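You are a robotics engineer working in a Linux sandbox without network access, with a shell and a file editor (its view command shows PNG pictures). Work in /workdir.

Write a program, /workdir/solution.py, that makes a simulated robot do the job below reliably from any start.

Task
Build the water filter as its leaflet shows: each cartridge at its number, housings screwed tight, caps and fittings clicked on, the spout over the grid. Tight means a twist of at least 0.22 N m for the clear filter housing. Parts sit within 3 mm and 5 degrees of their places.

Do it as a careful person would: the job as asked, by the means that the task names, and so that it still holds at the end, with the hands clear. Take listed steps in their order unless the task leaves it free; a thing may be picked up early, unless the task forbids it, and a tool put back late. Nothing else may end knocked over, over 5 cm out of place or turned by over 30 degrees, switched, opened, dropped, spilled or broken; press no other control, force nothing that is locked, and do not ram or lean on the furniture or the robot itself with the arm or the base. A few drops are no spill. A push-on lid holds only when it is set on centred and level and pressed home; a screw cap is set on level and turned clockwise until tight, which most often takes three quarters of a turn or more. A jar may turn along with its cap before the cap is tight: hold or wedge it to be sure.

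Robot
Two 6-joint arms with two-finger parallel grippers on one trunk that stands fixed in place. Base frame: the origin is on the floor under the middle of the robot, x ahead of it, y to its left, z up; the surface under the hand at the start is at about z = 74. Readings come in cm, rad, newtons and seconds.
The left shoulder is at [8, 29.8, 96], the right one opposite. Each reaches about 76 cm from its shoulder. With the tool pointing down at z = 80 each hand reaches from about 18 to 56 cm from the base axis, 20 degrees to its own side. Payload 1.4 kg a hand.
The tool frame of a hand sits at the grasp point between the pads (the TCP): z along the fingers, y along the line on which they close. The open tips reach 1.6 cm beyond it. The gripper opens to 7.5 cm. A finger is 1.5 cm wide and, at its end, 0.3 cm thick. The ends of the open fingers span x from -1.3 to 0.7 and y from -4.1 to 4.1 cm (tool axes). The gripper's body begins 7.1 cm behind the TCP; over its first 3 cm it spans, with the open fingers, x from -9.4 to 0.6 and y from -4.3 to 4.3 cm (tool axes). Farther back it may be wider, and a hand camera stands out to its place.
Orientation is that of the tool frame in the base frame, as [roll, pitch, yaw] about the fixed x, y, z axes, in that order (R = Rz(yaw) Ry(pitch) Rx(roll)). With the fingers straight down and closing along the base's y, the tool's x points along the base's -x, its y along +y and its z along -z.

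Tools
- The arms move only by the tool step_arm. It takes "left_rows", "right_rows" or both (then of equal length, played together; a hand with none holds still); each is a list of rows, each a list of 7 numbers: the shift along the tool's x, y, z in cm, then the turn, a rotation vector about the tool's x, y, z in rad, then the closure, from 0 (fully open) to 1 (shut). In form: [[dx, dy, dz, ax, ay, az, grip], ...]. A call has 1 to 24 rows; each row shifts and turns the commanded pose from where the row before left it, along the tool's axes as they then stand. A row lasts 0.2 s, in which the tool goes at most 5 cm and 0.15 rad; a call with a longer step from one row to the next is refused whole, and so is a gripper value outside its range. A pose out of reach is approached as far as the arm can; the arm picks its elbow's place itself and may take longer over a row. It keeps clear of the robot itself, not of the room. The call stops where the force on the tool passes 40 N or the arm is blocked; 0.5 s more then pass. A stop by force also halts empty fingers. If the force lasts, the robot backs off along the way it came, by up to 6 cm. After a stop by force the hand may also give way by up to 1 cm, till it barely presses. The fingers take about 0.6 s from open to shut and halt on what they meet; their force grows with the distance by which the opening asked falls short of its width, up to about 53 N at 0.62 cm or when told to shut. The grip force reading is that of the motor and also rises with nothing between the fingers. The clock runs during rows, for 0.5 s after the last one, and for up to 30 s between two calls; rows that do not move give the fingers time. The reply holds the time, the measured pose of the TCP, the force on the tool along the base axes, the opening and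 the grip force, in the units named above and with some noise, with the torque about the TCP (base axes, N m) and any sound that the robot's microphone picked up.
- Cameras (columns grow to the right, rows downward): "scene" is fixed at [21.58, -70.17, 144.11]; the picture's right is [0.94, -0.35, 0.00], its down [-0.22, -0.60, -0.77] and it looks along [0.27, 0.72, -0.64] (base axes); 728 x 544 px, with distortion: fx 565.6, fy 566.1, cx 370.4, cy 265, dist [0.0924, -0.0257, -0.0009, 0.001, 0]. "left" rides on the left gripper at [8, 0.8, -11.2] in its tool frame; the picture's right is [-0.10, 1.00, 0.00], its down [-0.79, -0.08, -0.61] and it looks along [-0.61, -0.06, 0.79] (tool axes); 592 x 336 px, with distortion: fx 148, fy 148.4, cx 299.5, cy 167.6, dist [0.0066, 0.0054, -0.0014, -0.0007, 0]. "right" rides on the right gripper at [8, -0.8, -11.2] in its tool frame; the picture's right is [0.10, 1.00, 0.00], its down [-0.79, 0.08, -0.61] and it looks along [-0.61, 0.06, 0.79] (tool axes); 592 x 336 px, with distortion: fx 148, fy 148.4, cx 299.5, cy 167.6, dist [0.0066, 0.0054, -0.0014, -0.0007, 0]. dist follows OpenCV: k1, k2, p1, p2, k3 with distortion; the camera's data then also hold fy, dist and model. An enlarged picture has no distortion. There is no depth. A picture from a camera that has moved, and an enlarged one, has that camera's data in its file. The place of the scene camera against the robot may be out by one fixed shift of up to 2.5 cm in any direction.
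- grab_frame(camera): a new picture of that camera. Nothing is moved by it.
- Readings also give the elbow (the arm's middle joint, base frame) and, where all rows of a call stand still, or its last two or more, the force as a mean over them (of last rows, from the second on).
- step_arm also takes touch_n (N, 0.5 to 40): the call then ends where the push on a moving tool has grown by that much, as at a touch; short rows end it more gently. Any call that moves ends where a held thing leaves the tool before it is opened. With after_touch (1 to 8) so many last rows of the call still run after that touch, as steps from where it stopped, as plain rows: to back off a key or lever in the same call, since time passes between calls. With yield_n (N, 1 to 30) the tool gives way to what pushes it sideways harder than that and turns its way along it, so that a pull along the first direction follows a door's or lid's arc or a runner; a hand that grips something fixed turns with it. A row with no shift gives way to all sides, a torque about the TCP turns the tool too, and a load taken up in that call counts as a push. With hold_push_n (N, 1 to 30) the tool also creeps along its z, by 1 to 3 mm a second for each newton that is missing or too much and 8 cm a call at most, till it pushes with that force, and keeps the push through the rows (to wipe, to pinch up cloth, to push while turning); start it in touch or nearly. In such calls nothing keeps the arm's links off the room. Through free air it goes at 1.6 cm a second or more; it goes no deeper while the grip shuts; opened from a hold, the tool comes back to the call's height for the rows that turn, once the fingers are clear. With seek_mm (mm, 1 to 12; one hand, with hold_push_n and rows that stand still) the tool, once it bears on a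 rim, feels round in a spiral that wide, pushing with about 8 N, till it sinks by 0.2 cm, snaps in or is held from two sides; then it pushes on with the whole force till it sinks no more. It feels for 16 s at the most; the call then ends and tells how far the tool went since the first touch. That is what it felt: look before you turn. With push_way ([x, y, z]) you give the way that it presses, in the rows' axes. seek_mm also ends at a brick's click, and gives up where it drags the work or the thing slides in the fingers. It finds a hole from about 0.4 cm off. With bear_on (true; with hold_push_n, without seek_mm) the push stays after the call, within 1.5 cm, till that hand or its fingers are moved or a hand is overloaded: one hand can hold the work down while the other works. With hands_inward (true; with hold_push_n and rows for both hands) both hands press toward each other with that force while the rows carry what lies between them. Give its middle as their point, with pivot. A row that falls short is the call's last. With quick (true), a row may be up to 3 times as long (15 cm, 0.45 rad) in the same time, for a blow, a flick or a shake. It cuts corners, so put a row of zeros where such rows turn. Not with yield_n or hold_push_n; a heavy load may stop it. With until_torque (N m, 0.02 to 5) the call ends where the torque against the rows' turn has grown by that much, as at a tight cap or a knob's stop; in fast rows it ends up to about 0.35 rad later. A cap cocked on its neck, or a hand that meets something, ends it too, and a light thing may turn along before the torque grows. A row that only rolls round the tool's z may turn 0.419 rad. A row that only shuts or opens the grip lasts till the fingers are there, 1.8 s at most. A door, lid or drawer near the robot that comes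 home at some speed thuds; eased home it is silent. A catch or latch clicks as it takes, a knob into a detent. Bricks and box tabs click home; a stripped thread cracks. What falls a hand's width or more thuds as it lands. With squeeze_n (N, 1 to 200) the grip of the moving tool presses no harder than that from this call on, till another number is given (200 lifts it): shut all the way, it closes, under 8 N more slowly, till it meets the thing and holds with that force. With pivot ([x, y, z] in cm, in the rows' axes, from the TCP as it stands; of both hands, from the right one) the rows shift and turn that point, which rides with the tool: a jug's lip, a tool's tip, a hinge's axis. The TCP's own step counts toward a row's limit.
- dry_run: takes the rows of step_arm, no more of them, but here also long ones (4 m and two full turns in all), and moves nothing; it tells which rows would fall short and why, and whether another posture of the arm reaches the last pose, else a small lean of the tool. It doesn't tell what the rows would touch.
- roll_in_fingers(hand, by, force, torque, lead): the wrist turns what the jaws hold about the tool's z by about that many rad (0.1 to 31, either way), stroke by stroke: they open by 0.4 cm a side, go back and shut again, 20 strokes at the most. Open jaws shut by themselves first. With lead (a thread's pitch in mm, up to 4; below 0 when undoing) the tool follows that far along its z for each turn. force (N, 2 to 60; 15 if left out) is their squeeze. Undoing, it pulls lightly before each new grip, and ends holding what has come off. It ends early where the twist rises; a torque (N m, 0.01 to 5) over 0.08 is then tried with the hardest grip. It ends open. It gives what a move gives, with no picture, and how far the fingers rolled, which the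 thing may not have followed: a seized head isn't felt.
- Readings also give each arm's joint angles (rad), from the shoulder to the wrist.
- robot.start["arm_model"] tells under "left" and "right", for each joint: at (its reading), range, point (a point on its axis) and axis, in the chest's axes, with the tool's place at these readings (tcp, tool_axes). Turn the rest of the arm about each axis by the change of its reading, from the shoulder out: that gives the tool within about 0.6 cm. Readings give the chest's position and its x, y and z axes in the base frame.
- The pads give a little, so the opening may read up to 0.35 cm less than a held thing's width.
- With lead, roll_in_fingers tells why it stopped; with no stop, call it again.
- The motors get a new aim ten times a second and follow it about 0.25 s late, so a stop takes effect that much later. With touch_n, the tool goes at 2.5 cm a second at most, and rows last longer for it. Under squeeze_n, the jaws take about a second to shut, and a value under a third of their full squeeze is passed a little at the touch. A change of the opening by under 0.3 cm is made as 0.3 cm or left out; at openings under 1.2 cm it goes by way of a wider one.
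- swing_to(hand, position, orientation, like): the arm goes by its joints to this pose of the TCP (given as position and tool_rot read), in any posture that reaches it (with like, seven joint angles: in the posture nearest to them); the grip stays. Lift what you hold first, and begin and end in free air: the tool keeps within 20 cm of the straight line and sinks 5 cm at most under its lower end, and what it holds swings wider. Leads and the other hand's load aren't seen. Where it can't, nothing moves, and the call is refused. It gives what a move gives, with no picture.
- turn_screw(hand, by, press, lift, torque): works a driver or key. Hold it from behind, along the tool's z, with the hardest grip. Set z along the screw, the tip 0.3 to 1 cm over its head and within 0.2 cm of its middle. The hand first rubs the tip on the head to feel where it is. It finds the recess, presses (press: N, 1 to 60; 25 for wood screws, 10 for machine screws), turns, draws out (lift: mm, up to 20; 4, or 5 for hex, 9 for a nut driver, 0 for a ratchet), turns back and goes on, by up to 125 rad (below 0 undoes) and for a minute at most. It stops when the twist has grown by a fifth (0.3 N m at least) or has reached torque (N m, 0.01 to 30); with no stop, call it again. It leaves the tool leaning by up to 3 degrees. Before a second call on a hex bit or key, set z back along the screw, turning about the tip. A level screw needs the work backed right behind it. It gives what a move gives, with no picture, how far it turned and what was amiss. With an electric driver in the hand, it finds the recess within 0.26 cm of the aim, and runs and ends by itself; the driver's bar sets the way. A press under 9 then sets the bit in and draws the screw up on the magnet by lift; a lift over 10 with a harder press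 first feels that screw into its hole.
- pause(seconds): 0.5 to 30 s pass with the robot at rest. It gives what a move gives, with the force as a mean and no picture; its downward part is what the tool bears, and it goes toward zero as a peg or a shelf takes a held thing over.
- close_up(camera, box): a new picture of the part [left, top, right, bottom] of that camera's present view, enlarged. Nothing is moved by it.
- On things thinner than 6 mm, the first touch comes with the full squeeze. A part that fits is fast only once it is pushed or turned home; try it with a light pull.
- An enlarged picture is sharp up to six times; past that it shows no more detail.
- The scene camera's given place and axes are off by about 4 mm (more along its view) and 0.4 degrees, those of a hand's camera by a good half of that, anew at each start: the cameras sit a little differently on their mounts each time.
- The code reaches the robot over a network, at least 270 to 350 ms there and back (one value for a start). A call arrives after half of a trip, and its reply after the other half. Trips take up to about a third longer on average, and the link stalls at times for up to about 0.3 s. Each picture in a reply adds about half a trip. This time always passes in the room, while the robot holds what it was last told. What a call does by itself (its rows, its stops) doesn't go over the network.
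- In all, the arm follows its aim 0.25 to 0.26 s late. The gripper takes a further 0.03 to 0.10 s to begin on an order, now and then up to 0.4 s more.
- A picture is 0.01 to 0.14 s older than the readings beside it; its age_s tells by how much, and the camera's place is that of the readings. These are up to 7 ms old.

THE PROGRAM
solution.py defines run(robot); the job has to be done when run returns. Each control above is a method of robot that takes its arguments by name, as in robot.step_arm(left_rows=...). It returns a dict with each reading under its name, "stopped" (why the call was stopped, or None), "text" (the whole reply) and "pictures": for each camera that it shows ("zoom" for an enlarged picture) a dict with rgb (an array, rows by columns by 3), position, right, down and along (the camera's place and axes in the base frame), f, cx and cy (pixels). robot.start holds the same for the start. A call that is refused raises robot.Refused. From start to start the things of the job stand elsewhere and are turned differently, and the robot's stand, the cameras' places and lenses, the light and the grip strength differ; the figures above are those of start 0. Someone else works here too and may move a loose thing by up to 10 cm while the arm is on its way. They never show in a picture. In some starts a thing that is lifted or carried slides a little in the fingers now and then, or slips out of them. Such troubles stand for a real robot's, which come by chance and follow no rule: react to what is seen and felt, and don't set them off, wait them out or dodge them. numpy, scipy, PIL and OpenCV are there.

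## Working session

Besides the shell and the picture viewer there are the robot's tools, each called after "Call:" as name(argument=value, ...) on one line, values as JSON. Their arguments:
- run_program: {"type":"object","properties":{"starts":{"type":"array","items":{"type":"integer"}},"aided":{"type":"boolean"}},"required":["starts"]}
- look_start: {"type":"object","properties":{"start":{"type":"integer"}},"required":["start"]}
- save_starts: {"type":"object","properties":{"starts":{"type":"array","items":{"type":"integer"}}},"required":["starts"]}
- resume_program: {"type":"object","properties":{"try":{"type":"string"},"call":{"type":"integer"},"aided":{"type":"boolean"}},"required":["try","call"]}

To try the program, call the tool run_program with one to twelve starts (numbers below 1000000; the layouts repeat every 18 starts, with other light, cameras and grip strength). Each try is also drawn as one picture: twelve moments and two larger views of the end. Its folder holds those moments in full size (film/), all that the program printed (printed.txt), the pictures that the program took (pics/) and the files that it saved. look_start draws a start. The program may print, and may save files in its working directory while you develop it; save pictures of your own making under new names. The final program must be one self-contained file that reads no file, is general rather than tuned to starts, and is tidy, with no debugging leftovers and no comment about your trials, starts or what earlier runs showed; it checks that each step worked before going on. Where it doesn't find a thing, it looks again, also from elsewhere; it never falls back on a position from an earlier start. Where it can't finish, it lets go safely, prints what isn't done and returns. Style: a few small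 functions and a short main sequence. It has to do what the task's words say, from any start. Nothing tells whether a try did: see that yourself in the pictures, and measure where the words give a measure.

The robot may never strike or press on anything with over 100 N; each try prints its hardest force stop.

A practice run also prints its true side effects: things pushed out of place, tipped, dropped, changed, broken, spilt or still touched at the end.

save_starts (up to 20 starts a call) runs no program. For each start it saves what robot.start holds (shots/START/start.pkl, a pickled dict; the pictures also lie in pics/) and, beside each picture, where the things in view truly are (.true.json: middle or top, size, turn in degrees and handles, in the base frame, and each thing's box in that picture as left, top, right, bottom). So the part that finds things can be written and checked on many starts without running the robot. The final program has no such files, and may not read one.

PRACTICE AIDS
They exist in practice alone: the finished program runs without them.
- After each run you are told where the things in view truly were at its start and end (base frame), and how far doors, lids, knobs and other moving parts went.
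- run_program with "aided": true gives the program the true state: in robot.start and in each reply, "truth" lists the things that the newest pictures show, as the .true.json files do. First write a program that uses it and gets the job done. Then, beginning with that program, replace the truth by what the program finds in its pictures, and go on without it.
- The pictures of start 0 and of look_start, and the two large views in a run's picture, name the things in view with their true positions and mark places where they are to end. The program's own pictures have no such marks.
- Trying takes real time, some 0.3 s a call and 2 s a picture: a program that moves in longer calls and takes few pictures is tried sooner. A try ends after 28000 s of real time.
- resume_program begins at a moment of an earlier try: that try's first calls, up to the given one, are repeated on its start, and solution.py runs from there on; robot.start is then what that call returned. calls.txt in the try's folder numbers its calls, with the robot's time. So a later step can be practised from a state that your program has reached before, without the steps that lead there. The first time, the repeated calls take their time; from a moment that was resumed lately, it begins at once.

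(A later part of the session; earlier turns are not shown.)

```bash
cd /workdir; cat src/k_handling.py src/l_main.py
```

```text
# ---------------------------------------------------------------- handling

def approach(bench, part, hold):
    """Brings the open fingers round a part."""
    arm = hold.arm
    bench.use(arm)
    arm.grip(hold.width + SLACK)
    bench.move(backed(part.frame @ hold.grasp))
    glance(bench, part)
    arm.reach(part.frame @ hold.grasp, touch_n=18)
    say('   at', log(inv(part.frame @ hold.grasp) @ arm.tool)[:3] * 10, (arm.reply['stopped'] or '')[:70])  # dev
    if arm.miss(part.frame @ hold.grasp) > .7:
        raise Setback('the fingers did not get round it')


def grasp(arm, part, width, squeeze=200):
    arm.grip(0, min(squeeze, 30) if part.shape is RING else squeeze)
    say('   grasp', arm.opening, width)  # dev
    if not max(width - .45, width / 2) < arm.opening < width + .4:
        part.sure = False
        raise Setback('the fingers did not close on it')
    arm.part, arm.width, arm.origin = part, width, arm.tool
    arm.update_load()


def let_go(arm):
    """Opens the fingers and backs them off."""
    arm.update_part()
    wanted = min(arm.opening + SLACK, FULL_OPENING)
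    arm.part = None
    arm.grip(wanted)
    if arm.opening < wanted - .4:
        arm.line(raised(arm.tool, 1.5), .3, touch_n=12)
        arm.grip(wanted)
    arm.line(backed(arm.tool), touch_n=18)


def put_down(bench, tool):
    """Sets the load down with the tool at about this pose."""
    arm, part = bench.arm, bench.arm.part
    bench.move(raised(tool, 2.5), .8)
    arm.line(raised(tool, -.5), .3, touch_n=9)
    let_go(arm)
    part.sure = False


def best_turn(bench, frame, lift, inertia):
    """The turn of the load at this pose that is easiest for the arm."""
    arm = bench.arm
    frames = frame @ arm.part.shape.twins
    tools = frames @ inv(arm.load)
    costs = tool_costs(arm, tools, arm.width - .4, bench.obstacles(arm.part), lift, leeway=.7)
    return frames[cheapest(costs + inertia * norm(arm.solve(tools) - arm.joints, axis=1))]


def line_up(bench, place, height):
    """Brings the load upright and centred to a height over a place on the base."""
    arm, part = bench.arm, bench.arm.part
    for attempt, rise in enumerate((2, 0, 0, 0, 0, 0)):
        goal = best_turn(bench, bench.base.frame @ place, height + 2, 2 if attempt else .2)
        tool = raised(goal, height + rise) @ inv(arm.load)
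        if arm.miss(raised(tool, (arm.tool - tool)[2, 3])) > 1.5:
            bench.move(tool, .8)
        elif arm.reach(tool, touch_n=16):
            raise Setback('it has met something')
        local = inv(bench.base.frame) @ goal
        observe(bench, part)
        off = log(inv(raised(bench.base.frame @ local, height)) @ part.frame)
        say('   off', rise, off[:3] * 10, np.degrees(off[3:]).round(1), 'c', arm.robot.n)  # dev
        askew = max(norm(off[3:5]) / 2, abs(off[5]) * (len(part.shape.twins) < 3))
        if rise == 0 and max(norm(off[:2]) / .3, abs(off[2]) / .3, askew / .022) < .9 + attempt / 6:
            return arm.centre((bench.base.frame @ local)[:3, 3])
    raise Setback('it can\'t be lined up')


def set_on(bench, place, step):
    """Lines the load up over a place on the base and lowers it; tells whether it got down there."""
    arm, part = bench.arm, bench.arm.part
    for height in step.heights:
        line_up(bench, place, height)
    if step.kind is RING:
        return True
    arm.update_part()
    arm.line(raised(arm.tool, (bench.base.frame @ place - part.frame)[2, 3] - .3), .3, touch_n=10)
    for feel in (False, True):
        if feel:
            arm.seek()
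        observe(bench, part)
        off = log(inv(bench.base.frame @ place) @ part.frame)
        say('   down', off[:3] * 10, np.degrees(off[3:]).round(1), arm.reply[arm.name + '_ft_force'], 'c', arm.robot.n)  # dev
        if off[2] < step.proud - step.drop:
            return True
    arm.line(raised(arm.tool, step.heights[-1] + 1))
    return False


def carry(bench, part, step, whim):
    """Takes a part to its seat, where it ends held; or to a station, from where it can be taken better."""
    obstacles, place = bench.obstacles(part), raised(step.seat, step.drop)
    hold, station = plan_carry(bench.arms, part, bench.base.frame @ place, step.heights[0] + 2, obstacles,
                               lambda: stations(part.shape, bench.base.frame, obstacles), whim)
    approach(bench, part, hold)
    grasp(hold.arm, part, hold.width)
    if hold.arm.line(raised(hold.arm.tool, 3), touch_n=18):
        raise Setback('it did not come free')
    glance(bench, part)
    if station is not None and not over_base(bench.base.frame, [station[:3, 3]]):
        return put_down(bench, best_turn(bench, station, 3, .2) @ inv(hold.arm.load))
    place = place if station is None else inv(bench.base.frame) @ station
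    if step.kind is RING:
        place = raised(step.seat, NECK_HEIGHT + .3 - apply(inv(hold.arm.load), FINGERTIP)[:, 2].min())
    if not any(set_on(bench, place, step) for _ in range(3)):
        raise Setback('it does not go in')
    if station is not None:
        let_go(hold.arm)
        observe(bench, part)


def tamp(bench, part, step):
    """Lets a ring fall over its neck; where it hangs on that, presses it down with a fingertip on either side."""
    if bench.arm.part:
        let_go(bench.arm)
        if check(bench, part, step) or not is_seated(bench, part, step):
            return
    tips = step.seat @ pose(.5 * UP) @ spin('z', circle(24))[:, None] @ spin('y', PI + np.linspace(-1, 1, 15))
    tips, opening = tips.reshape(-1, 4, 4) @ pose(-np.mean(FINGERTIP, 0)), 5.25
    tools = bench.base.frame @ tips
    across = 3 * (1 - abs(tools[:, :2, 1] @ unit(part.frame[:2, 2])))
    side, index = cheapest(np.array([tool_costs(arm, tools, opening + .4 - SLACK, bench.obstacles(part), 3)
                                     + across + (arm is not bench.arm) for arm in bench.arms]))
    arm, tip = bench.arms[side], tips[index]
    bench.use(arm)
    arm.grip(opening)
    bench.move(raised(bench.base.frame @ tip, 3))
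    observe(bench, part)
    for height in (1.8, 0):
        arm.reach(raised(bench.base.frame @ tip, height), speed=.3)
    say('   tamp', log(inv(bench.base.frame @ tip) @ arm.tool)[:3] * 10, arm.reply[arm.name + '_ft_force'], across[index])  # dev
    arm.grip(opening + SLACK)
    arm.line(raised(arm.tool, 3))


def click(bench, part, step):
    """Turns a part on its seat the right way and presses it home."""
    if not bench.arm.part:
        hold = plan_hold(bench.arms, part, bench.obstacles(part))
        approach(bench, part, hold)
        grasp(hold.arm, part, hold.width)
        observe(bench, part)
    arm = bench.arm
    askew = log(inv(bench.base.frame @ step.seat) @ part.frame)[5]
    if len(part.shape.twins) == 1 and abs(askew) > .025:
        arm.line(part.frame @ spin('z', -askew) @ inv(arm.load), .3, touch_n=15)
    if arm.push(30) < 20:
        raise Setback('it was not pressed home')
    let_go(arm)


def screw(bench, part, step):
    """Screws a housing on, stroke by stroke, until it bears well over the twist asked for."""
    if bench.arm.part:
        let_go(bench.arm)
        observe(bench, part)
    part.frame = bench.base.frame @ raised(step.seat, .4)
    hold, angle = plan_stroke(bench.arms, part, bench.obstacles(part))
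    arm, turns = hold.arm, spin('z', np.linspace(0, -angle, 13)) @ hold.grasp
    say('  stroke', arm.name, np.degrees(angle), 'lean', np.degrees(np.arccos(-hold.grasp[2, 2])), hold.grasp[2, 3])  # dev
    bench.use(arm)
    arm.grip(hold.width + SLACK)
    bench.move(backed(part.frame @ hold.grasp))
    for _ in range(int(28 / angle) + 3):
        seen = sight(bench, arm, part)[1]
        if seen is not None:
            bench.move_base(level(seen, seen[2, 3]))
        if arm.miss(part.frame @ hold.grasp) > .3:
            arm.reach(part.frame @ hold.grasp, touch_n=18)
        grasp(arm, part, hold.width, 25)
        stopped = arm.follow(arm.solve(part.frame @ turns[1:]), .7, until_torque=.3, **arm.bearing(5))
        torque = arm.twist(part.frame, .09) if stopped else 0
        say('   turned', (stopped or '')[:30], torque, arm.reply[arm.name + '_ft_force'], 'c', arm.robot.n)  # dev
        arm.part, reached = None, np.argmin([arm.miss(tool) for tool in part.frame @ turns])
        if torque > .4:
            return let_go(arm)
        arm.grip(hold.width + SLACK)
        arm.follow(arm.solve(part.frame @ turns[reached::-1]), 1.2)
    raise Setback('it does not get tight')
# ---------------------------------------------------------------- the sequence

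def choose_part(bench, step, attempt):
    """The loose part to use for a step, seen from close by."""
    seat, ghosts = (bench.base.frame @ step.seat)[:3, 3], []
    for _ in range(4):
        parts = sorted((part for part in bench.loose if part.shape is step.kind), key=lambda p: norm(p.frame[:3, 3] - seat))
        part = parts[0 if norm(parts[0].frame[:3, 3] - seat) < 6 else attempt % len(parts)]
        if part.sure or inspect(bench, part):
            return part
        bench.take_stock(ghosts)
        ghosts.append(part)
    raise Setback('it is not found')


def fit_part(bench, part, step, attempt):
    """Brings a part to its seat, makes it fast and checks it."""
    for _ in range(5):
        if bench.arm.part or (step.fastening and is_seated(bench, part, step)):
            break
        if not (part.sure or inspect(bench, part)):
            raise Setback('it is not where it was left')
        carry(bench, part, step, attempt / 2)
    else:
        raise Setback('it does not get to its seat')
    {'tamp': tamp, 'click': click, 'screw': screw, None: lambda *_: let_go(bench.arm)}[step.fastening](bench, part, step)
    if not check(bench, part, step):
        raise Setback('it does not sit right')


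def recover(bench, step):
    """Gets the hand empty and clear after a setback."""
    arm, part = bench.arm, bench.arm.part
    arm.update_part()
    if part and arm.opening < max(arm.width - .6, arm.width / 2):
        arm.part, part.sure = None, False
    if arm.part and (step.kind is RING or not is_seated(bench, part, step)):
        with suppress(Setback):
            put_down(bench, arm.origin)
    with suppress(Setback):
        let_go(arm)
    with suppress(Setback):
        bench.move(arm.parked)
        bench.track_base()


def do_step(bench, step):
    """Does a step, trying again after setbacks; tells whether it is done."""
    for attempt in range(7):
        say('==', STEPS.index(step), step.kind.name, attempt, 'c', bench.arm.robot.n, 't', bench.arm.robot.t); checkpoint(bench, step, attempt)  # dev
        try:
            part = choose_part(bench, step, attempt)
            fit_part(bench, part, step, attempt)
            bench.attach(part, step.seat)
            return True
        except (Setback, bench.arm.robot.Refused) as trouble:
            print(f'{step.kind.name}: {trouble}')
            say('!! SETBACK', trouble, 'c', bench.arm.robot.n)  # dev
            recover(bench, step)
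    return False


def run(robot):
    robot = Logged(robot)  # dev
    bench, left = Bench(robot), list(STEPS)
    try:
        bench.set_up() if not resumed(bench, left) else 0  # dev
        # final: bench.set_up()
        while left and do_step(bench, left[0]):
            left.pop(0)
        bench.move(bench.arm.parked)
    except (Setback, robot.Refused) as trouble:
        print(trouble)
    print('Not done: ' + ', '.join(step.kind.name for step in left) if left else 'The water filter is built.')
```

```bash
cd /workdir; cat src/h_planning.py src/i_job.py
```

```text
# ---------------------------------------------------------------- keeping clear

def gripper_balls():
    """Balls that fill the gripper: centre, radius with a margin, and the side of the finger that each rides on."""
    balls = [(x, y, -8.6, 1.5, 0) for x in (-7.9, -5.6, -3.2, -.9) for y in (-3.1, -1, 1, 3.1)]
    balls += [(-4.4, 0, -12, 3.2, 0), (-4.4, 0, -15.5, 4, 0), (-4.4, 0, -19.5, 4.5, 0),
              (1.5, 0, -13, 1.4, 0), (5, 0, -13, 1.4, 0), (8.6, .5, -12, 2, 0), (8.6, -.5, -12, 2, 0)]
    for z in (1.4, .7, -.1, -1, -2, -3.1, -4.3, -5.6):
        back, thick = (np.interp(-z, -FINGER_SECTIONS[:, 0], FINGER_SECTIONS[:, i]) for i in (1, 2))
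        balls += [(x, side * thick / 2, z, thick / 2, side) for side in (-1, 1)
                  for x in np.linspace(back + thick / 2, .63 - thick / 2, 3 if z > -.5 else 5)]
    balls = np.array(balls)
    return balls[:, :3], balls[:, 3] + .03 * norm(balls[:, :3] - (0, 0, 1.4), axis=1), balls[:, 4]


BALLS, BALL_RADII, BALL_SIDES = gripper_balls()
SLACK = 1.3  # by how much the fingers open wider than the thing between them


def gaps(points, radii, bodies, floor=TABLE):
    """For each set of balls, its distance from the table and the bodies, up to 3 cm."""
    flat, radii = points.reshape(-1, 3), np.broadcast_to(radii, points.shape[:-1]).ravel()
    gap = np.minimum(flat[:, 2] - floor - radii, 3)
    for body in bodies:
        corners = apply(body.frame, body.shape.skin)
        near = np.flatnonzero(flat[:, 2] - radii < corners[:, 2].max() + 3.5)
        near = near[norm(flat[near] - body.middle, axis=1) - radii[near] < body.shape.radius + 3]
        gap[near] = np.minimum(gap[near], body.shape.distance(apply(inv(body.frame), flat[near])) - radii[near])
    return gap.reshape(points.shape[:-1]).min(-1)


def clearance(tools, openings, bodies, floor=TABLE):
    """The gripper's distance from the table and the bodies at these poses."""
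    balls = BALLS + np.multiply.outer(np.multiply.outer(openings, BALL_SIDES / 2), (0, 1, 0))
    return gaps(apply(tools, balls), BALL_RADII, bodies, floor)


def freedom(arm, tools, openings, bodies):
    """The clearance, counting the trunk too, which the arm keeps off by its own readings."""
    read = forward(arm.side, arm.solve(tools) - arm.offsets)
    return np.minimum(clearance(tools, openings, bodies), clearance(read, openings, [TRUNK], -np.inf))


def backed(tools, distance=4):
    """The poses from which the open fingers come to these: up and back."""
    return pose(distance * unit(UP - tools[..., :3, 2])) @ tools


def travel(arm, tool, bodies, speed=1.):
    """Moves to a pose, as high over the bodies as the hand and its load need."""
    ends, paths = np.array([arm.tool, tool]), []
    for height in ends[:, 2, 3].max() + np.array([0, 3, 6, 10, 14, 19, 25]):
        tops = raised(ends, height - ends[:, 2, 3])
        tops = np.clip(arm.solve(tops), LOW + arm.offsets + .04, HIGH + arm.offsets - .04)
        corners = [arm.joints, *tops, arm.solve(tool)]
        path = np.vstack([np.linspace(a, b, 13)[1:] for a, b in zip(corners, corners[1:])])
        tools = arm.place(path)
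        gap = freedom(arm, tools, arm.opening, bodies)
        if arm.part:
            gap = np.minimum(gap, gaps(apply(tools @ arm.load, arm.part.shape.skin), .3, bodies))
        away = [norm(tools[:, :3, 3] - end[:3, 3], axis=1) for end in ends]
        needed = np.minimum(np.minimum(gap[0] + .15 * away[0], gap[-1] + .15 * away[1]) - .3, 2.5)
        paths.append((min((gap - needed).min(), 0), -height, ndimage.uniform_filter1d(path, 3, 0, mode='nearest')))
        if paths[-1][0] == 0:
            break
    path = np.vstack([max(paths, key=lambda option: option[:2])[2][:-1], corners[-1]])
    if arm.follow(path, speed) or arm.miss(tool) > 3:
        raise Setback('the arm did not get there')


def viewpoints(arm, point, bodies, count):
    """Tool poses from which the camera has a free, close view of a point, from ways far apart."""
    ways = unit(RANDOM.normal(size=(3000, 3)) * (1, 1, .3) + 1.2 * UP)
    eyes = point + ways * RANDOM.uniform(21, 32, (len(ways), 1))
    turns = np.cross(UP, -ways)
    turns = unit(turns) * np.arccos(-ways[:, 2:])
    cameras = pose(eyes, turns) @ spin('z', RANDOM.uniform(-PI, PI, len(ways))) @ spin('x', -.45)
    tools = cameras @ inv(arm.mount)
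    good = np.flatnonzero((arm.room(arm.solve(tools)) > .1) & (ways[:, 2] > .55))
    good = good[freedom(arm, tools[good], FULL_OPENING, bodies) > 2.5]
    hidden = np.any([body.hides(eyes[good], point + 1.5 * UP, .5) for body in bodies], 0)
    chosen, last = [], arm.joints
    while len(chosen) < count and len(good):
        apart = np.min([np.ones(len(good))] + [norm(ways[good] - ways[i], axis=1) for i in chosen], 0)
        cost = .5 * norm(arm.solve(tools[good]) - last, axis=1) + 3 * hidden + norm(eyes[good] - point, axis=1) / 20
        chosen.append(good[(cost - 4 * np.minimum(apart, .7)).argmin()])
        last = arm.solve(tools[chosen[-1]])
    return tools[chosen]


# ---------------------------------------------------------------- choosing grasps

def tool_costs(arm, tools, widths, bodies, lift, among=True, leeway=0.):
    """How awkward these tool poses are for taking or leaving a thing; infinite where they can't be used.

    among: which of them to rate; leeway: how much of the margins round the gripper may be used up.
    """
    costs = np.full(tools.shape[:-2], np.inf)
    index = np.flatnonzero(np.broadcast_to(among, costs.shape))
    tools, widths = tools.reshape(-1, 4, 4)[index], np.broadcast_to(widths, costs.shape).flat[index]
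    openings = np.minimum(widths + SLACK, FULL_OPENING)
    stops = tools, backed(tools), raised(tools, lift)
    room = np.min([arm.room(arm.solve(stop)) for stop in stops], 0)
    gap = np.where(room > .04 - leeway / 10, 3., -9.)
    gap[gap > 0] = clearance(tools[gap > 0], openings[gap > 0], [])
    for stop, opening in zip((*stops, tools), (openings, openings, openings, widths)):
        open_yet = gap > -leeway
        if open_yet.any():
            gap[open_yet] = np.minimum(gap[open_yet], freedom(arm, stop[open_yet], opening[open_yet], bodies))
    awkward = (3 * np.maximum(1 - gap / .7, 0) ** 2 + 3 * np.maximum(1 - room / .35, 0) ** 2
               + (1 + tools[:, 2, 2]) + abs(tools[:, 2, 1]) + abs(arm.solve(tools)[:, 5]) / 5
               + norm(tools[:, :2, 3] - (6, 30 * arm.side), axis=1) / 30
               + sum(1.5 * (norm((tools - tool)[:, :3, :3], axis=(1, 2)) < .4) for tool in arm.mishaps))
    costs.flat[index] = np.where(gap > -leeway, awkward, np.inf)
    return costs


@cache
class Grasps:
    """The ways to hold a kind of thing: the tool's pose in its frame, the width held and a cost."""

    def __init__(self, kind):
        tilts = np.radians(np.arange(-133, 134, 7))
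        rows = [(pose(at, (0, 0, turn)) @ spin('y', PI + tilt) @ pose((0, 0, -depth)), width, cost + .3 * depth)
                for at, turn, width, cost in PINCHES[kind] for tilt in tilts for depth in (1.1, .4)[:1 + (width > .6)]]
        frames, widths, costs = map(np.array, zip(*rows))
        self.kind, self.itself = kind, [Body(kind, pose())]
        fits = clearance(frames, widths + 1, self.itself, -np.inf) > .2
        self.frames, self.widths, self.costs = frames[fits], widths[fits], costs[fits]

    def rate(self, arms, frames, bodies, lift, among=(True, True), leeway=0.):
        """The costs of the grasps on the thing at these poses, by arm, pose and grasp."""
        tools = frames[:, None] @ self.frames
        costs = np.array([tool_costs(arm, tools, self.widths, bodies, lift, only, leeway) for arm, only in zip(arms, among)])
        at, index = np.nonzero(np.isfinite(costs).any(0))
        for way in (2, 4):
            coming = inv(frames)[at] @ backed(tools[at, index], way)
            snags = clearance(coming, self.widths[index] + SLACK, self.itself, -np.inf) < .1
            costs[:, at[snags], index[snags]] = np.inf
        return costs


class Hold:
    """How a thing is to be held: by which arm, with the tool at which pose in its frame, and across what width."""

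    def __init__(self, arm, grasps, turn, index):
        self.arm, self.grasp, self.width = arm, grasps.kind.twins[turn] @ grasps.frames[index], grasps.widths[index]


def cheapest(costs):
    if not np.isfinite(costs.min()):
        raise Setback('there is no way to hold it')
    return np.unravel_index(costs.argmin(), costs.shape)


def plan_turn(arms, part, angle, bodies, leeway):
    """A hold from above on an upright part, and how much of a turn about its axis can be made in that hold."""
    grasps, costs = Grasps(part.shape), [np.zeros(2)]
    angles = np.linspace(0, angle, int(abs(angle) / .26) + 2)
    for frame in part.frame @ spin('z', angles):
        costs.append(grasps.rate(arms, frame @ part.shape.twins, bodies, 0, np.isfinite(costs[-1]), leeway))
    costs = np.maximum.accumulate(costs[1:])[1:] + grasps.costs + 4 * (1 + grasps.frames[:, 2, 2])
    length, arm, turn, index = cheapest((costs.T + 2 * len(costs) / np.arange(1, len(angles))).T)
    say('  turn', arms[arm].name, np.degrees(angles[length + 1]), 'of', np.degrees(angle), 'cost', costs[length, arm, turn, index], 'lean', np.degrees(np.arccos(-grasps.frames[index][2, 2])), grasps.frames[index][2, 3])  # dev
    return Hold(arms[arm], grasps, turn, index), angles[length + 1]


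def plan_carry(arms, part, goals, lift, bodies, stations, leeway):
    """The first hold of the cheapest way to take a part to one of its goals, and the station to leave it at, if any."""
    grasps, twins = Grasps(part.shape), part.shape.twins
    taking = grasps.rate(arms, part.frame @ twins, bodies, 3, leeway=leeway) + grasps.costs
    first, last = taking.min(1), grasps.rate(arms, goals, bodies, lift, leeway=leeway).min(1)
    ends, totals, rated = [None], (first + last)[None], []
    for among, enough in ((np.isfinite(first) | np.isfinite(last), 9), ((True, True), 21)):
        if totals.min() < enough:
            break
        ends += stations()
        rated += [grasps.rate(arms, frame @ twins, bodies, 3, among).min(1) for frame in ends[len(totals):]]
        costs, onward = np.array(rated), np.full(len(rated), np.inf)
        for _ in range(3):
            holding = np.minimum(last, (costs + onward[:, None, None]).min(0)) + grasps.costs
            onward = 2 + (costs + holding).min((1, 2))
        totals = first + np.vstack([last[None], costs + onward[:, None, None]])
    end, arm, index = cheapest(totals)
    say('  plan', arms[arm].name, totals.min(), first[arm, index], 'station' if end else '', 'lean', *(np.degrees(np.arccos(-(f @ grasps.frames[index])[2, 2])).round() for f in (part.frame, ends[end] if end else goals[0])), 'w', grasps.widths[index])  # dev
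    return Hold(arms[arm], grasps, taking[arm, :, index].argmin(), index), ends[end]
# ---------------------------------------------------------------- the job

def round_pinches(*levels, turns=(0,)):
    return [((0, 0, height), turn, width, cost) for height, width, cost in levels for turn in turns]


PINCHES = {  # the point between the pads, the turn of the closing line about z, the width and a cost
    RING: [((0, 2.7, .3), turn, .5, 0) for turn in (0, PI)],
    **{kind: round_pinches((8.2, 3.8, 0), (6.5, 3.8, .3)) for kind in CARTRIDGES},
    CAP: round_pinches((.85, 3, 0)),
    HOUSING: round_pinches((9.8, 5.76, 0), (7.8, 5.6, .5), (5.8, 5.6, 1)),
    DISH: [((0, y, 1.1), PI / 2, 5.55, abs(y) / 4) for y in (-2, 0, 2)]
    + [((0, y, 1.1), 0, .22, 1.5) for y in (-4.14, 4.14)],
    GRID: [((0, y, 1.9), PI / 2, 4.7, abs(y) / 4) for y in (-2, 0, 2)],
    KNOB: round_pinches((1.4, 3, 0)),
    ELBOW: [((0, -.62, 2.12), turn + off, 3.44, .3) for turn in (0, PI) for off in (-.2, 0, .2)]
    + round_pinches((1.9, 2.2, 0), turns=(PI / 2, -PI / 2)) + round_pinches((.8, 2.2, .5), turns=circle(12)),
    SPOUT: round_pinches((1.8, 3.34, 0), (4.8, .96, 1), (7.5, .96, 1), turns=circle(24))}
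SURROUNDINGS = Shape(Solid('black', block(70, 20, -BASE_HEIGHT, 6, (0, -54.5, 0))),
                     Solid('black', block(70, 20, -BASE_HEIGHT, 16, (0, 59, 0))))
FRONT_EDGE = -21.5  # how far before the base's middle the table surely reaches
STOCK = [LEAFLET, CARTRIDGES[2], RING_RACK, SPOUT_RACK, *[CAP] * 3, *[HOUSING] * 3, CARTRIDGES[1], CARTRIDGES[0],
         GRID, DISH, KNOB, SPOUT, ELBOW, *[RING] * 3]  # all loose things, those that are easily found first


class Step:
    """A step of the leaflet: a part and its seat on the base.

    heights: where it is lined up on its way down; drop: how far over the seat it is let go; fastening: 'tamp',
    'click', 'screw' or None; proud, within: how high it may seem to stand before and after it is made fast.
    """

    def __init__(self, kind, at, heights, drop=0., fastening=None, proud=.3, within=.3):
        self.kind, self.seat, self.heights, self.drop = kind, pose(at), heights, drop
        self.fastening, self.proud, self.within = fastening, proud, within
        self.turns = spin('z', circle(24)) if fastening == 'click' else kind.twins  # in which it may be set on


STEPS = [*[Step(RING, neck, [0], 2.25, 'tamp', 1.65) for neck in NECKS],
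         *[Step(kind, neck, [3.4]) for kind, neck in zip(CARTRIDGES, NECKS)],
         *[Step(CAP, (x, y, 9.6), [1.15], 0, 'click', .4, .2) for x, y, _ in NECKS],
         *[Step(HOUSING, (x, y, .57), [10.2, .7], .8, 'screw', 1.1, .35) for x, y, _ in NECKS],
         Step(DISH, DISH_FRAME, [.8], proud=.3, within=.25), Step(GRID, (*DISH_FRAME[:2], .4), [1.3], .3, proud=.75),
         *[Step(kind, stub, [1.8], 0, 'click', .9, .25)
           for kind, stub in ((ELBOW, ELBOW_STUB), (KNOB, KNOB_STUB), (SPOUT, SPOUT_STUB))]]


def stations(kind, base, table, bodies):
    """Some free places where a thing may be set down to be taken anew; table is the base's first pose."""
    spots = table @ pose([(x, y, -BASE_HEIGHT) for x in range(-20, 12, 3) for y in range(-36, 37, 3)])
    spots = spots[gaps(spots[:, None, :3, 3] + 4 * UP, 0, bodies) > 2.9]
    frames = spots[:, None, None] @ spin('z', circle(12))[:, None] @ kind.rests[:2 if kind is SPOUT else None]
    frames = RANDOM.permutation(frames.reshape(-1, 4, 4))[:1500]
    points = apply(frames, kind.skin)
    frames = frames[(gaps(points, 0, bodies, -np.inf) > 2) & (apply(inv(table), points)[..., 0].min(1) > FRONT_EDGE)]
    return [*frames[:80], *(base @ pose((-6.6, -7.6, 0)) @ spin('z', circle(12)) if kind is ELBOW else [])]
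```

```bash
cd /workdir; cat src/j_bench.py src/e_arm.py
```

```text
# ---------------------------------------------------------------- knowing where things are

class Part(Body):
    """A loose thing; sure tells whether it has been seen from close by where it is now."""
    sure = False


class Bench:
    """The arms and cameras, the base with all that is built onto it, and the loose things."""

    def __init__(self, robot):
        self.arms, self.scene = [Arm(robot, 'left'), Arm(robot, 'right')], SceneCamera(robot)
        self.arm, self.base, self.table, self.loose, self.stock = self.arms[0], None, None, [], list(STOCK)

    def set_up(self):
        """Calibrates the arms and the scene camera on the base, and finds all loose things."""
        self.table = calibrate(self.arms)
        self.base = Body(BASE, self.table)
        for arm in self.arms:
            arm.parked = min(map(arm.aside, (.6, .9, 1.2, 1.5)), key=lambda tool: self.shade(arm, tool))
            arm.follow([arm.solve(arm.parked)])
        seen = find_base(self.scene, SCENE_VIEW, self.base, 2, self.limbs())
        if seen is not None:
            self.scene.camera = self.base.frame @ inv(seen) @ self.scene.camera
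        self.take_stock()

    def shade(self, arm, tool):
        """The share of the base that an arm at this pose hides from the scene camera."""
        points, eye = apply(self.base.frame, BASE.skin), self.scene.camera[:3, 3]
        return np.any([body.hides(points, eye, 1.5) for body in arm.limbs(arm.solve(tool))], 0).mean()

    def limbs(self, without=None):
        return [body for arm in self.arms if arm is not without for body in (*arm.hand()[:2], *arm.limbs(arm.joints))]

    def bodies(self, without=None):
        return [self.base, *(part for part in self.loose if part is not without)]

    def obstacles(self, without=None):
        return [*self.bodies(without), Body(SURROUNDINGS, self.table)]

    def use(self, arm):
        """Makes this the working arm; the other one gets out of its way."""
        if arm is not self.arm:
            self.move(self.arm.parked)
        self.arm = arm

    def move(self, tool, speed=1.):
        travel(self.arm, tool, self.obstacles(self.arm.part), speed)

    def take_stock(self, ghosts=()):
        """Finds all loose things in pictures of the whole table; ghosts are things that were not really there."""
        views = []
        for arm in sorted(self.arms, key=lambda arm: arm is not self.arm):
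            self.use(arm)
            for x, y in ((6, -6), (-14, -6), (-14, 12), (8, 14), (10, 30), (-2, 40), (-16, 32)):
                self.move(arm.overlook(*self.table[:2, 3] + (x, y * arm.side) + RANDOM.uniform(-2, 2, 2)))
                views.append(arm.picture(TABLE_VIEW))
        self.loose = list(map(Part, self.stock, find_all(self.stock, views, self.base, ghosts)))

    def track_base(self):
        """Notices when the base has been moved."""
        seen = find_base(self.scene, SCENE_VIEW, self.base, 10, self.limbs() + self.loose)
        if seen is not None and abs(seen[2, 3] - self.base.frame[2, 3]) < 2:
            self.move_base(level(seen, TABLE + BASE_HEIGHT))

    def move_base(self, seen, point=(0, 0, 0)):
        """Gives the base a new pose, levelled about a point; the loose parts that stand on it go along."""
        frame = level(seen, 0)
        frame = pose(point - apply(frame @ inv(seen), [point])[0]) @ frame
        for part in self.loose:
            if part is not self.arm.part and over_base(self.base.frame, [part.frame[:3, 3]]):
                part.frame = frame @ inv(self.base.frame) @ part.frame
        self.base.frame = frame

    def attach(self, part, seat):
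        """Makes a finished part a piece of the base's shape."""
        local = seat if len(part.shape.twins) > 2 else level(inv(self.base.frame) @ part.frame, seat[2, 3])
        solids = [Solid('steel', GRID.points)] if part.shape is GRID else part.shape.solids
        self.base.shape = Shape(*self.base.shape.solids, *(solid.moved(local) for solid in solids))
        self.loose.remove(part)
        self.stock.remove(part.shape)


def inspect(bench, part):
    """Finds a part near where it was last seen, from two close views; tells whether it is there."""
    bench.use(min(bench.arms, key=lambda arm: abs(part.middle[1] - 30 * arm.side) - 8 * (arm is bench.arm)))
    for _ in range(2):
        views, middle = [], part.middle
        for tool in viewpoints(bench.arm, middle, bench.obstacles(part), 2):
            bench.move(tool)
            views.append(bench.arm.zoom(apply(part.frame, part.shape.skin), 2.5))
        fit = find(part.shape, views, bench.bodies(part), middle[:2], part.shape.radius + 2.5)
        trace('inspect', fit, views, part.shape, part.frame)  # dev
        part.sure = fit.support > .3 and fit.overlap > .25
        part.frame = fit.frame if part.sure else part.frame
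        if norm(part.middle - middle) < 2:
            break
    return part.sure


def refine(arm, views, part, shift, *tighter):
    """Corrects the pose of a part that is in the arm's fingers, or else stands off its pose by about this shift.

    Tighter spreads are tried first; a wider one has to fit clearly better.
    """
    wobble, fits = part.shape.wobble, []
    spread = (doubt(inv(part.frame) @ arm.tool, .15, .05) if arm.part else
              doubt(inv(part.frame) @ pose(part.middle), (shift, shift, shift + 3 * wobble), (wobble, wobble, .04)))
    for spread in (*tighter, spread, 3 * spread):
        fits.append(locate(views, part.shape, part.frame, spread))
        if fits[-1].support > .65:
            break
    fit = next(fit for fit in fits if fit.support * fit.found >= .8 * max(fit.support * fit.found for fit in fits))
    trace(f'part{fits.index(fit)}/{len(fits)}', fit, views, part.shape, part.frame)  # dev
    part.sure = fit.support > .35
    if not part.sure:
        raise Setback('it is not seen where it should be')
    part.frame = fit.frame
    arm.update_load()


def glance(bench, part):
    """Corrects the pose of a part that is in or near the hand, by that hand's camera."""
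    arm = bench.arm
    arm.update_part()
    refine(arm, [arm.zoom(apply(part.frame, part.shape.skin), 1.5, bench.bodies(part))], part, .35)


def sight(bench, camera, part):
    """A view of a part near the base, and the pose in which that camera shows the base, or None."""
    base, foot = bench.base, part.frame[:3, 3]
    blockers = bench.bodies(part)[1:] + bench.limbs(camera)
    around = block(9, 9, -np.clip(foot[2] - base.frame[2, 3], 0, 5), 0, foot)
    views = [camera.zoom(np.vstack([apply(part.frame, part.shape.skin), around]), 0, blockers)]
    if camera is bench.arm:
        with suppress(Setback):
            views.append(camera.zoom(apply(base.frame, base.shape.skin), 0, blockers))
    among = [view.among([part]) for view in views]
    for shift in (.35, 1.2):
        spread = doubt(inv(base.frame) @ pose(foot), shift, (.006, .006, shift / 20))
        fit = locate(among, base.shape, base.frame, spread)
        if fit.support < .7:
            fit = locate(among, base.shape, fit.frame, spread * .2 / shift)
        trace(f'base by {camera.name}', fit, among, base.shape, base.frame)  # dev
        if fit.support > .48 and fit.found > 100:
            return views[0].among([Body(base.shape, fit.frame)]), fit.frame
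    return views[0].among([base]), None


def second_views(bench, part, base):
    """Views of a part by the scene camera and the idle hand's, each placed so that it shows the base at this pose."""
    for camera in (bench.scene, *(arm for arm in bench.arms if arm is not bench.arm)):
        wide = camera.view(camera.lens, bench.bodies(part) + bench.limbs(camera))
        if len(wide.outline(part.shape, part.frame)[0]) >= 15:
            view, seen = sight(bench, camera, part)
            if seen is not None:
                view.camera, view.blockers[-1].frame = base @ inv(seen) @ view.camera, base
                yield view


def observe(bench, part, *tighter):
    """Corrects the poses of the base and of a part near it, as the working arm has to take them."""
    arm = bench.arm
    arm.update_part()
    view, seen = sight(bench, arm, part)
    if seen is not None:
        bench.move_base(seen, part.frame[:3, 3])
        return refine(arm, [view, *islice(second_views(bench, part, seen), 1)], part, .15, *tighter)
    views = list(second_views(bench, part, bench.base.frame))
    if not (views and arm.part):
        raise Setback('the base is not seen where it should be')
    refine(arm, [view], part, .15)
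    fit = locate(views, part.shape, part.frame, doubt(inv(part.frame) @ pose(part.middle), (.6, .6, .25), .005))
    trace('part by others', fit, views, part.shape, part.frame)  # dev
    if fit.support < .3:
        raise Setback('it is not seen over the base')
    bench.move_base(pose((part.frame - fit.frame)[:3, 3]) @ bench.base.frame)


def misfit(bench, part, step):
    """How far a part is from its seat: sideways, in the height of its foot, by its lean and by its turn."""
    local = inv(bench.base.frame @ step.seat) @ part.frame
    lean, turn = np.arccos(min(local[2, 2], 1)), abs(log(local @ step.kind.twins)[:, 5]).min()
    return norm(local[:2, 3]), abs(local[2, 3]) + lean * step.kind.high[0], lean, turn * (len(step.kind.twins) < 3)


def is_seated(bench, part, step):
    """Whether a part is down on its seat, though maybe not yet fast."""
    return np.less(misfit(bench, part, step)[:3], (.35, step.proud + .05, .35)).all()


def check(bench, part, step):
    """Looks at a part that should be on its seat; tells whether it is."""
    seat, lean = bench.base.frame @ step.seat, .12 if step.kind is RING else .004
    part.frame = level(part.frame, 0)
    part.frame[:, 3] = seat[:, 3]
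    observe(bench, part, doubt(np.eye(4), (.05, .05, .3), (lean, lean, .05)))
    say('  misfit', np.array(misfit(bench, part, step)) * (10, 10, 57.3, 57.3))  # dev
    return np.less(misfit(bench, part, step), (.28, step.within, .075, .06)).all()
# ---------------------------------------------------------------- an arm and its camera

FULL_OPENING = 7.5
FRICTION = np.array([.001, .003, .003, .009, .009, .009])  # how far each joint trails its command
STIFFNESS = np.array([300, 450, 290, 25, 13, 9])  # N m per rad
SCENE_VIEW = [0, 0, 728, 544]
TABLE_VIEW = [152, 0, 448, 168]  # the part of a hand's picture that the gripper leaves free


def camera_pose(picture):
    axes = Rotation.from_matrix(np.array([picture[key] for key in ('right', 'down', 'along')]).T)
    return pose(picture['position'], axes.as_rotvec())


class Camera:
    """lens holds the data of the camera's whole picture, and camera its pose."""

    def __init__(self, robot, name):
        self.robot, self.name, self.lens = robot, name, robot.start['pictures'][name]
        self.table = table_tint(raw_tints(self.lens['rgb']))

    def hand(self):
        return []

    def view(self, picture, blockers):
        return View(picture, self.camera, [*self.hand(), *blockers], self.table)

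    def close_up(self, box):
        return self.robot.close_up(camera=self.name, box=[int(edge) for edge in box])['pictures']['zoom']

    def picture(self, box, blockers=()):
        return self.view(self.close_up(box), blockers)

    def zoom(self, points, margin, blockers=()):
        """A picture enlarged on these points."""
        wide = View(self.lens, self.camera)
        seen = apply(inv(self.camera), points)
        at = wide.pixels(np.eye(4), points)[seen[:, 2] > 3]
        if not ((at > 0) & (at < wide.size)).all(1).any():
            raise Setback('out of sight')
        pad = margin * wide.focal / max(np.median(seen[:, 2]), 5)
        low, high = np.maximum(at.min(0) - pad, 0), np.minimum(at.max(0) + pad, wide.size)
        half = wide.size * np.clip(((high - low) / wide.size).max(), 1 / 6, 1) / 2
        middle = np.clip((low + high) / 2, half, wide.size - half)
        return self.picture([*(middle - half), *(middle + half)], blockers)


class SceneCamera(Camera):
    """The fixed camera."""

    def __init__(self, robot):
        super().__init__(robot, 'scene')
        self.camera = camera_pose(self.lens)


class Arm(Camera):
    """An arm, commanded in true poses: its readings are corrected by what the calibration finds."""

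    def __init__(self, robot, name):
        super().__init__(robot, name)
        self.side, self.offsets, self.shift = 1 if name == 'left' else -1, np.zeros(6), np.zeros(3)
        self.read(robot.start)
        self.aim, self.trail, self.closure = self.angles, np.zeros(6), 0.
        self.mount = self.stated_mount = inv(forward(self.side, self.angles)) @ camera_pose(self.lens)
        self.parked = self.aside(.9)
        self.goal, self.mishaps = self.tool, []  # the last pose asked for, and those at which something went wrong
        self.part = self.load = self.width = self.origin = None  # what it holds, how, and where it took it

    def read(self, reply):
        self.reply = reply
        turn = Rotation.from_euler('xyz', reply[f'{self.name}_tool_rot']).as_rotvec()
        self.note(pose(reply[f'{self.name}_position'], turn))
        self.opening = reply[f'{self.name}_gripper_width']

    def note(self, tool):
        self.angles = inverse(self.side, tool)
        self.bent = self.angles + sag(self.side, self.angles)

    @property
    def joints(self):
        return self.bent + self.offsets

    @property
    def tool(self):
        return self.place(self.joints)

    def place(self, joints):
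        return pose(self.shift) @ forward(self.side, joints)

    def solve(self, tools):
        return inverse(self.side, pose(-self.shift) @ tools)

    def room(self, joints):
        """How far the joints are from the ends of their ranges."""
        return np.minimum(joints - self.offsets - LOW, HIGH - joints + self.offsets).min(-1)

    def over(self, azimuth, radius, height, lean=0., roll=0.):
        """A tool pose given from the shoulder; azimuth and roll count outward, the fingers lean away."""
        swung = pose((6, 30 * self.side, height)) @ spin('z', azimuth * self.side) @ pose((radius, 0, 0))
        return swung @ spin('y', PI - lean) @ spin('z', roll * self.side)

    def overlook(self, x, y):
        """A tool pose high above all things, in which the camera has this point of the table in its free view."""
        ahead, outward = x - 6, y * self.side - 30
        far = np.hypot(ahead, outward)
        lean = np.clip((far - 25) / 90, .05, .5)
        radius = np.clip(far + 8.6 + 11 * lean - 37 * np.tan(lean + .27), 20, 52)
        return self.over(np.arctan2(outward, ahead), radius, 102, lean)

    def aside(self, azimuth):
        """A tool pose out of the other arm's way, in sight of the base."""
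        return self.over(azimuth, 22, 102, .15, azimuth + .4)

    def step(self, rows, **options):
        """Plays the rows; gives why they were stopped, or None."""
        rows = [[*map(float, row), self.closure] for row in rows]
        self.read(self.robot.step_arm(**{f'{self.name}_rows': rows}, **options))
        return self.reply['stopped']

    def play(self, aims, **options):
        """Commands these joint angles one after another, from the first, which is the present command."""
        tools = forward(self.side, aims)
        stopped = self.step(log(inv(tools[:-1]) @ tools[1:]), **options)
        self.aim, self.trail = (self.angles, np.zeros(6)) if stopped else (aims[-1], self.trail)
        return stopped

    def follow(self, path, speed=1., **options):
        """Moves through these joint angles, easing in and out and making up for the joints' friction."""
        path, self.goal = np.vstack([self.joints, path]), self.place(path[-1])
        fine = np.vstack([path[:1]] + [np.linspace(a, b, 9)[1:] for a, b in zip(path, path[1:])])
        tools = forward(self.side, fine)
        steps = log(inv(tools[:-1]) @ tools[1:])
        way = np.r_[0, np.maximum(norm(steps[:, :3], axis=1) / 4.2, norm(steps[:, 3:], axis=1) / .115).cumsum()]
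        count = int(1.45 * way[-1] / speed) + 2
        if count > 24:
            half = np.searchsorted(way, way[-1] / 2).clip(1, len(way) - 2)
            return self.follow(fine[1:half + 1], speed, **options) or self.follow(fine[half + 1:], speed, **options)
        times = np.linspace(0, 1, count + 1)
        eased = way[-1] * (times / 4 + 3 / 8 * (1 - np.cos(PI * times)))
        goals = np.array([np.interp(eased, way, joint) for joint in fine.T]).T
        goals -= np.outer(times, sag(self.side, fine[-1]) - sag(self.side, fine[0]))
        aims, trail = [np.clip(self.aim, self.angles - FRICTION - .01, self.angles + FRICTION + .01)], self.trail
        for change in np.diff(goals, axis=0):
            before, trail = trail, np.clip(trail + 5 * change, -FRICTION, FRICTION)
            aims.append(aims[-1] + change + trail - before)
        self.trail = trail
        before = self.joints; stopped = self.play(aims, **options); note_move(self, before, fine[-1], trail, count, options, stopped); return stopped  # dev
        return self.play(aims, **options)

    def line(self, tool, speed=.5, **options):
        """Moves the tool straight to a pose."""
        motion = log(inv(self.tool) @ tool)
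        path = self.solve(self.tool @ exp(np.outer(np.linspace(0, 1, 6)[1:], motion)))
        if self.room(path).min() < -.06:
            raise Setback('out of reach')
        return self.follow(path, speed, **options)

    def reach(self, tool, **options):
        """Moves the tool straight to a pose, and again while the soft joints leave it short."""
        for _ in range(3):
            stopped = self.line(tool, **options)
            if self.miss(tool) < .22:
                break
        return stopped

    def miss(self, tool):
        """How far the tool is from a pose, in cm, counting a turn as the way that it makes at 8 cm."""
        motion = log(inv(self.tool) @ tool)
        return max(norm(motion[:3]), 8 * norm(motion[3:]))

    def update_part(self):
        """Moves the held part's pose along with the tool."""
        if self.part:
            self.part.frame = self.tool @ self.load

    def update_load(self):
        """Takes from the held part's pose how it sits in the fingers."""
        if self.part:
            self.load = inv(self.tool) @ self.part.frame

    def centre(self, goal):
        """Brings the load's foot over a point, by the two joints with the least friction."""
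        joints = np.eye(6)[[0, 2]]
        for attempt in range(8):
            here = (self.tool @ self.load)[:3, 3]
            if norm((goal - here)[:2]) < .05 + attempt / 100:
                break
            slopes = ((self.place(self.joints + 1e-3 * joints) @ self.load)[:, :3, 3] - here).T / 1e-3
            aims = self.aim, self.aim + np.linalg.solve(slopes[:2], (goal - here)[:2]) * (.9, .6) @ joints
            self.play(aims)

    def bearing(self, force):
        """The options that keep the tool pressed down with this force."""
        return dict(hold_push_n=force, push_way=(-forward(self.side, self.angles)[2, :3]).tolist())

    def seek(self):
        """Feels round for the hole on whose rim the load stands."""
        self.step(np.zeros((3, 6)), seek_mm=3, **self.bearing(8))
        self.aim, self.trail = self.angles, np.zeros(6)

    def push(self, force):
        """Pushes the load, which touches its seat, straight down and eases off; gives the force that was felt.

        Each joint is commanded beyond its angle by what its share of the force takes, so that no force goes sideways.
        """
        heights = (self.place(self.joints + 1e-3 * np.eye(7, 6, -1)) @ self.load)[:, 2, 3]
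        per_newton = 10 * (heights[0] - heights[1:]) / STIFFNESS
        start = self.aim
        aim, felt = start + self.solve(raised(self.tool, -.2)) - self.joints, 0
        for _ in range(4):
            aim = aim + .7 * (force + 1 - felt) * per_newton
            stopped = self.play(np.linspace(self.aim, aim, 6))
            felt = self.reply[f'{self.name}_ft_force'][2]
            say('   push', self.reply[f'{self.name}_ft_force'], (self.tool @ self.load)[:3, 3], stopped)  # dev
            if stopped or felt > force - 2:
                break
        if not stopped:
            self.play(np.linspace(self.aim, start, 6))
        return felt

    def twist(self, frame, angle):
        """Strains clockwise about the upright axis of a frame and eases off; gives the torque that was felt."""
        start = self.aim
        turned = self.solve(frame @ spin('z', -angle) @ inv(frame) @ self.tool)
        self.play(np.linspace(start, start + turned - self.joints, 4))
        self.step(np.zeros((2, 6)))
        force, torque = (self.reply[f'{self.name}_ft_{what}'] for what in ('force', 'torque'))
        felt = torque[2] + np.cross((self.tool - frame)[:3, 3] / 100, force)[2]
        self.play(np.linspace(self.aim, start, 3))
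        return felt

    def grip(self, opening, squeeze=200):
        self.closure = float(np.clip(1 - opening / FULL_OPENING, 0, 1))
        self.step(np.zeros((1, 6)), squeeze_n=squeeze)

    @property
    def camera(self):
        return self.tool @ self.mount

    def hand(self):
        """The bodies of the gripper as its camera sees them."""
        fingers = [Body(FINGERS[side], self.tool @ pose((0, side * self.opening / 2, 0))) for side in (-1, 1)]
        return fingers + [Body(PALM, self.tool)]

    def limbs(self, joints):
        frames = pose(self.shift) @ np.array(links(self.side, joints))
        return [Body(shape, frames[link]) for link, shape in LIMBS.items()] + [Body(PALM, frames[-1])]

    def close_up(self, box):
        picture = super().close_up(box)
        self.note(camera_pose(picture) @ inv(self.stated_mount))
        return picture

    def find_fingers(self):
        """Corrects the camera's place on the gripper by where it sees the open fingers."""
        view = self.picture([180, 110, 420, 246])
        view.blockers = self.hand()[2:]
        fit = locate([view], OPEN_JAWS, self.tool, doubt(self.mount, .25, .005))
        return inv(fit.frame) @ self.camera if fit.support > .4 else None
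```

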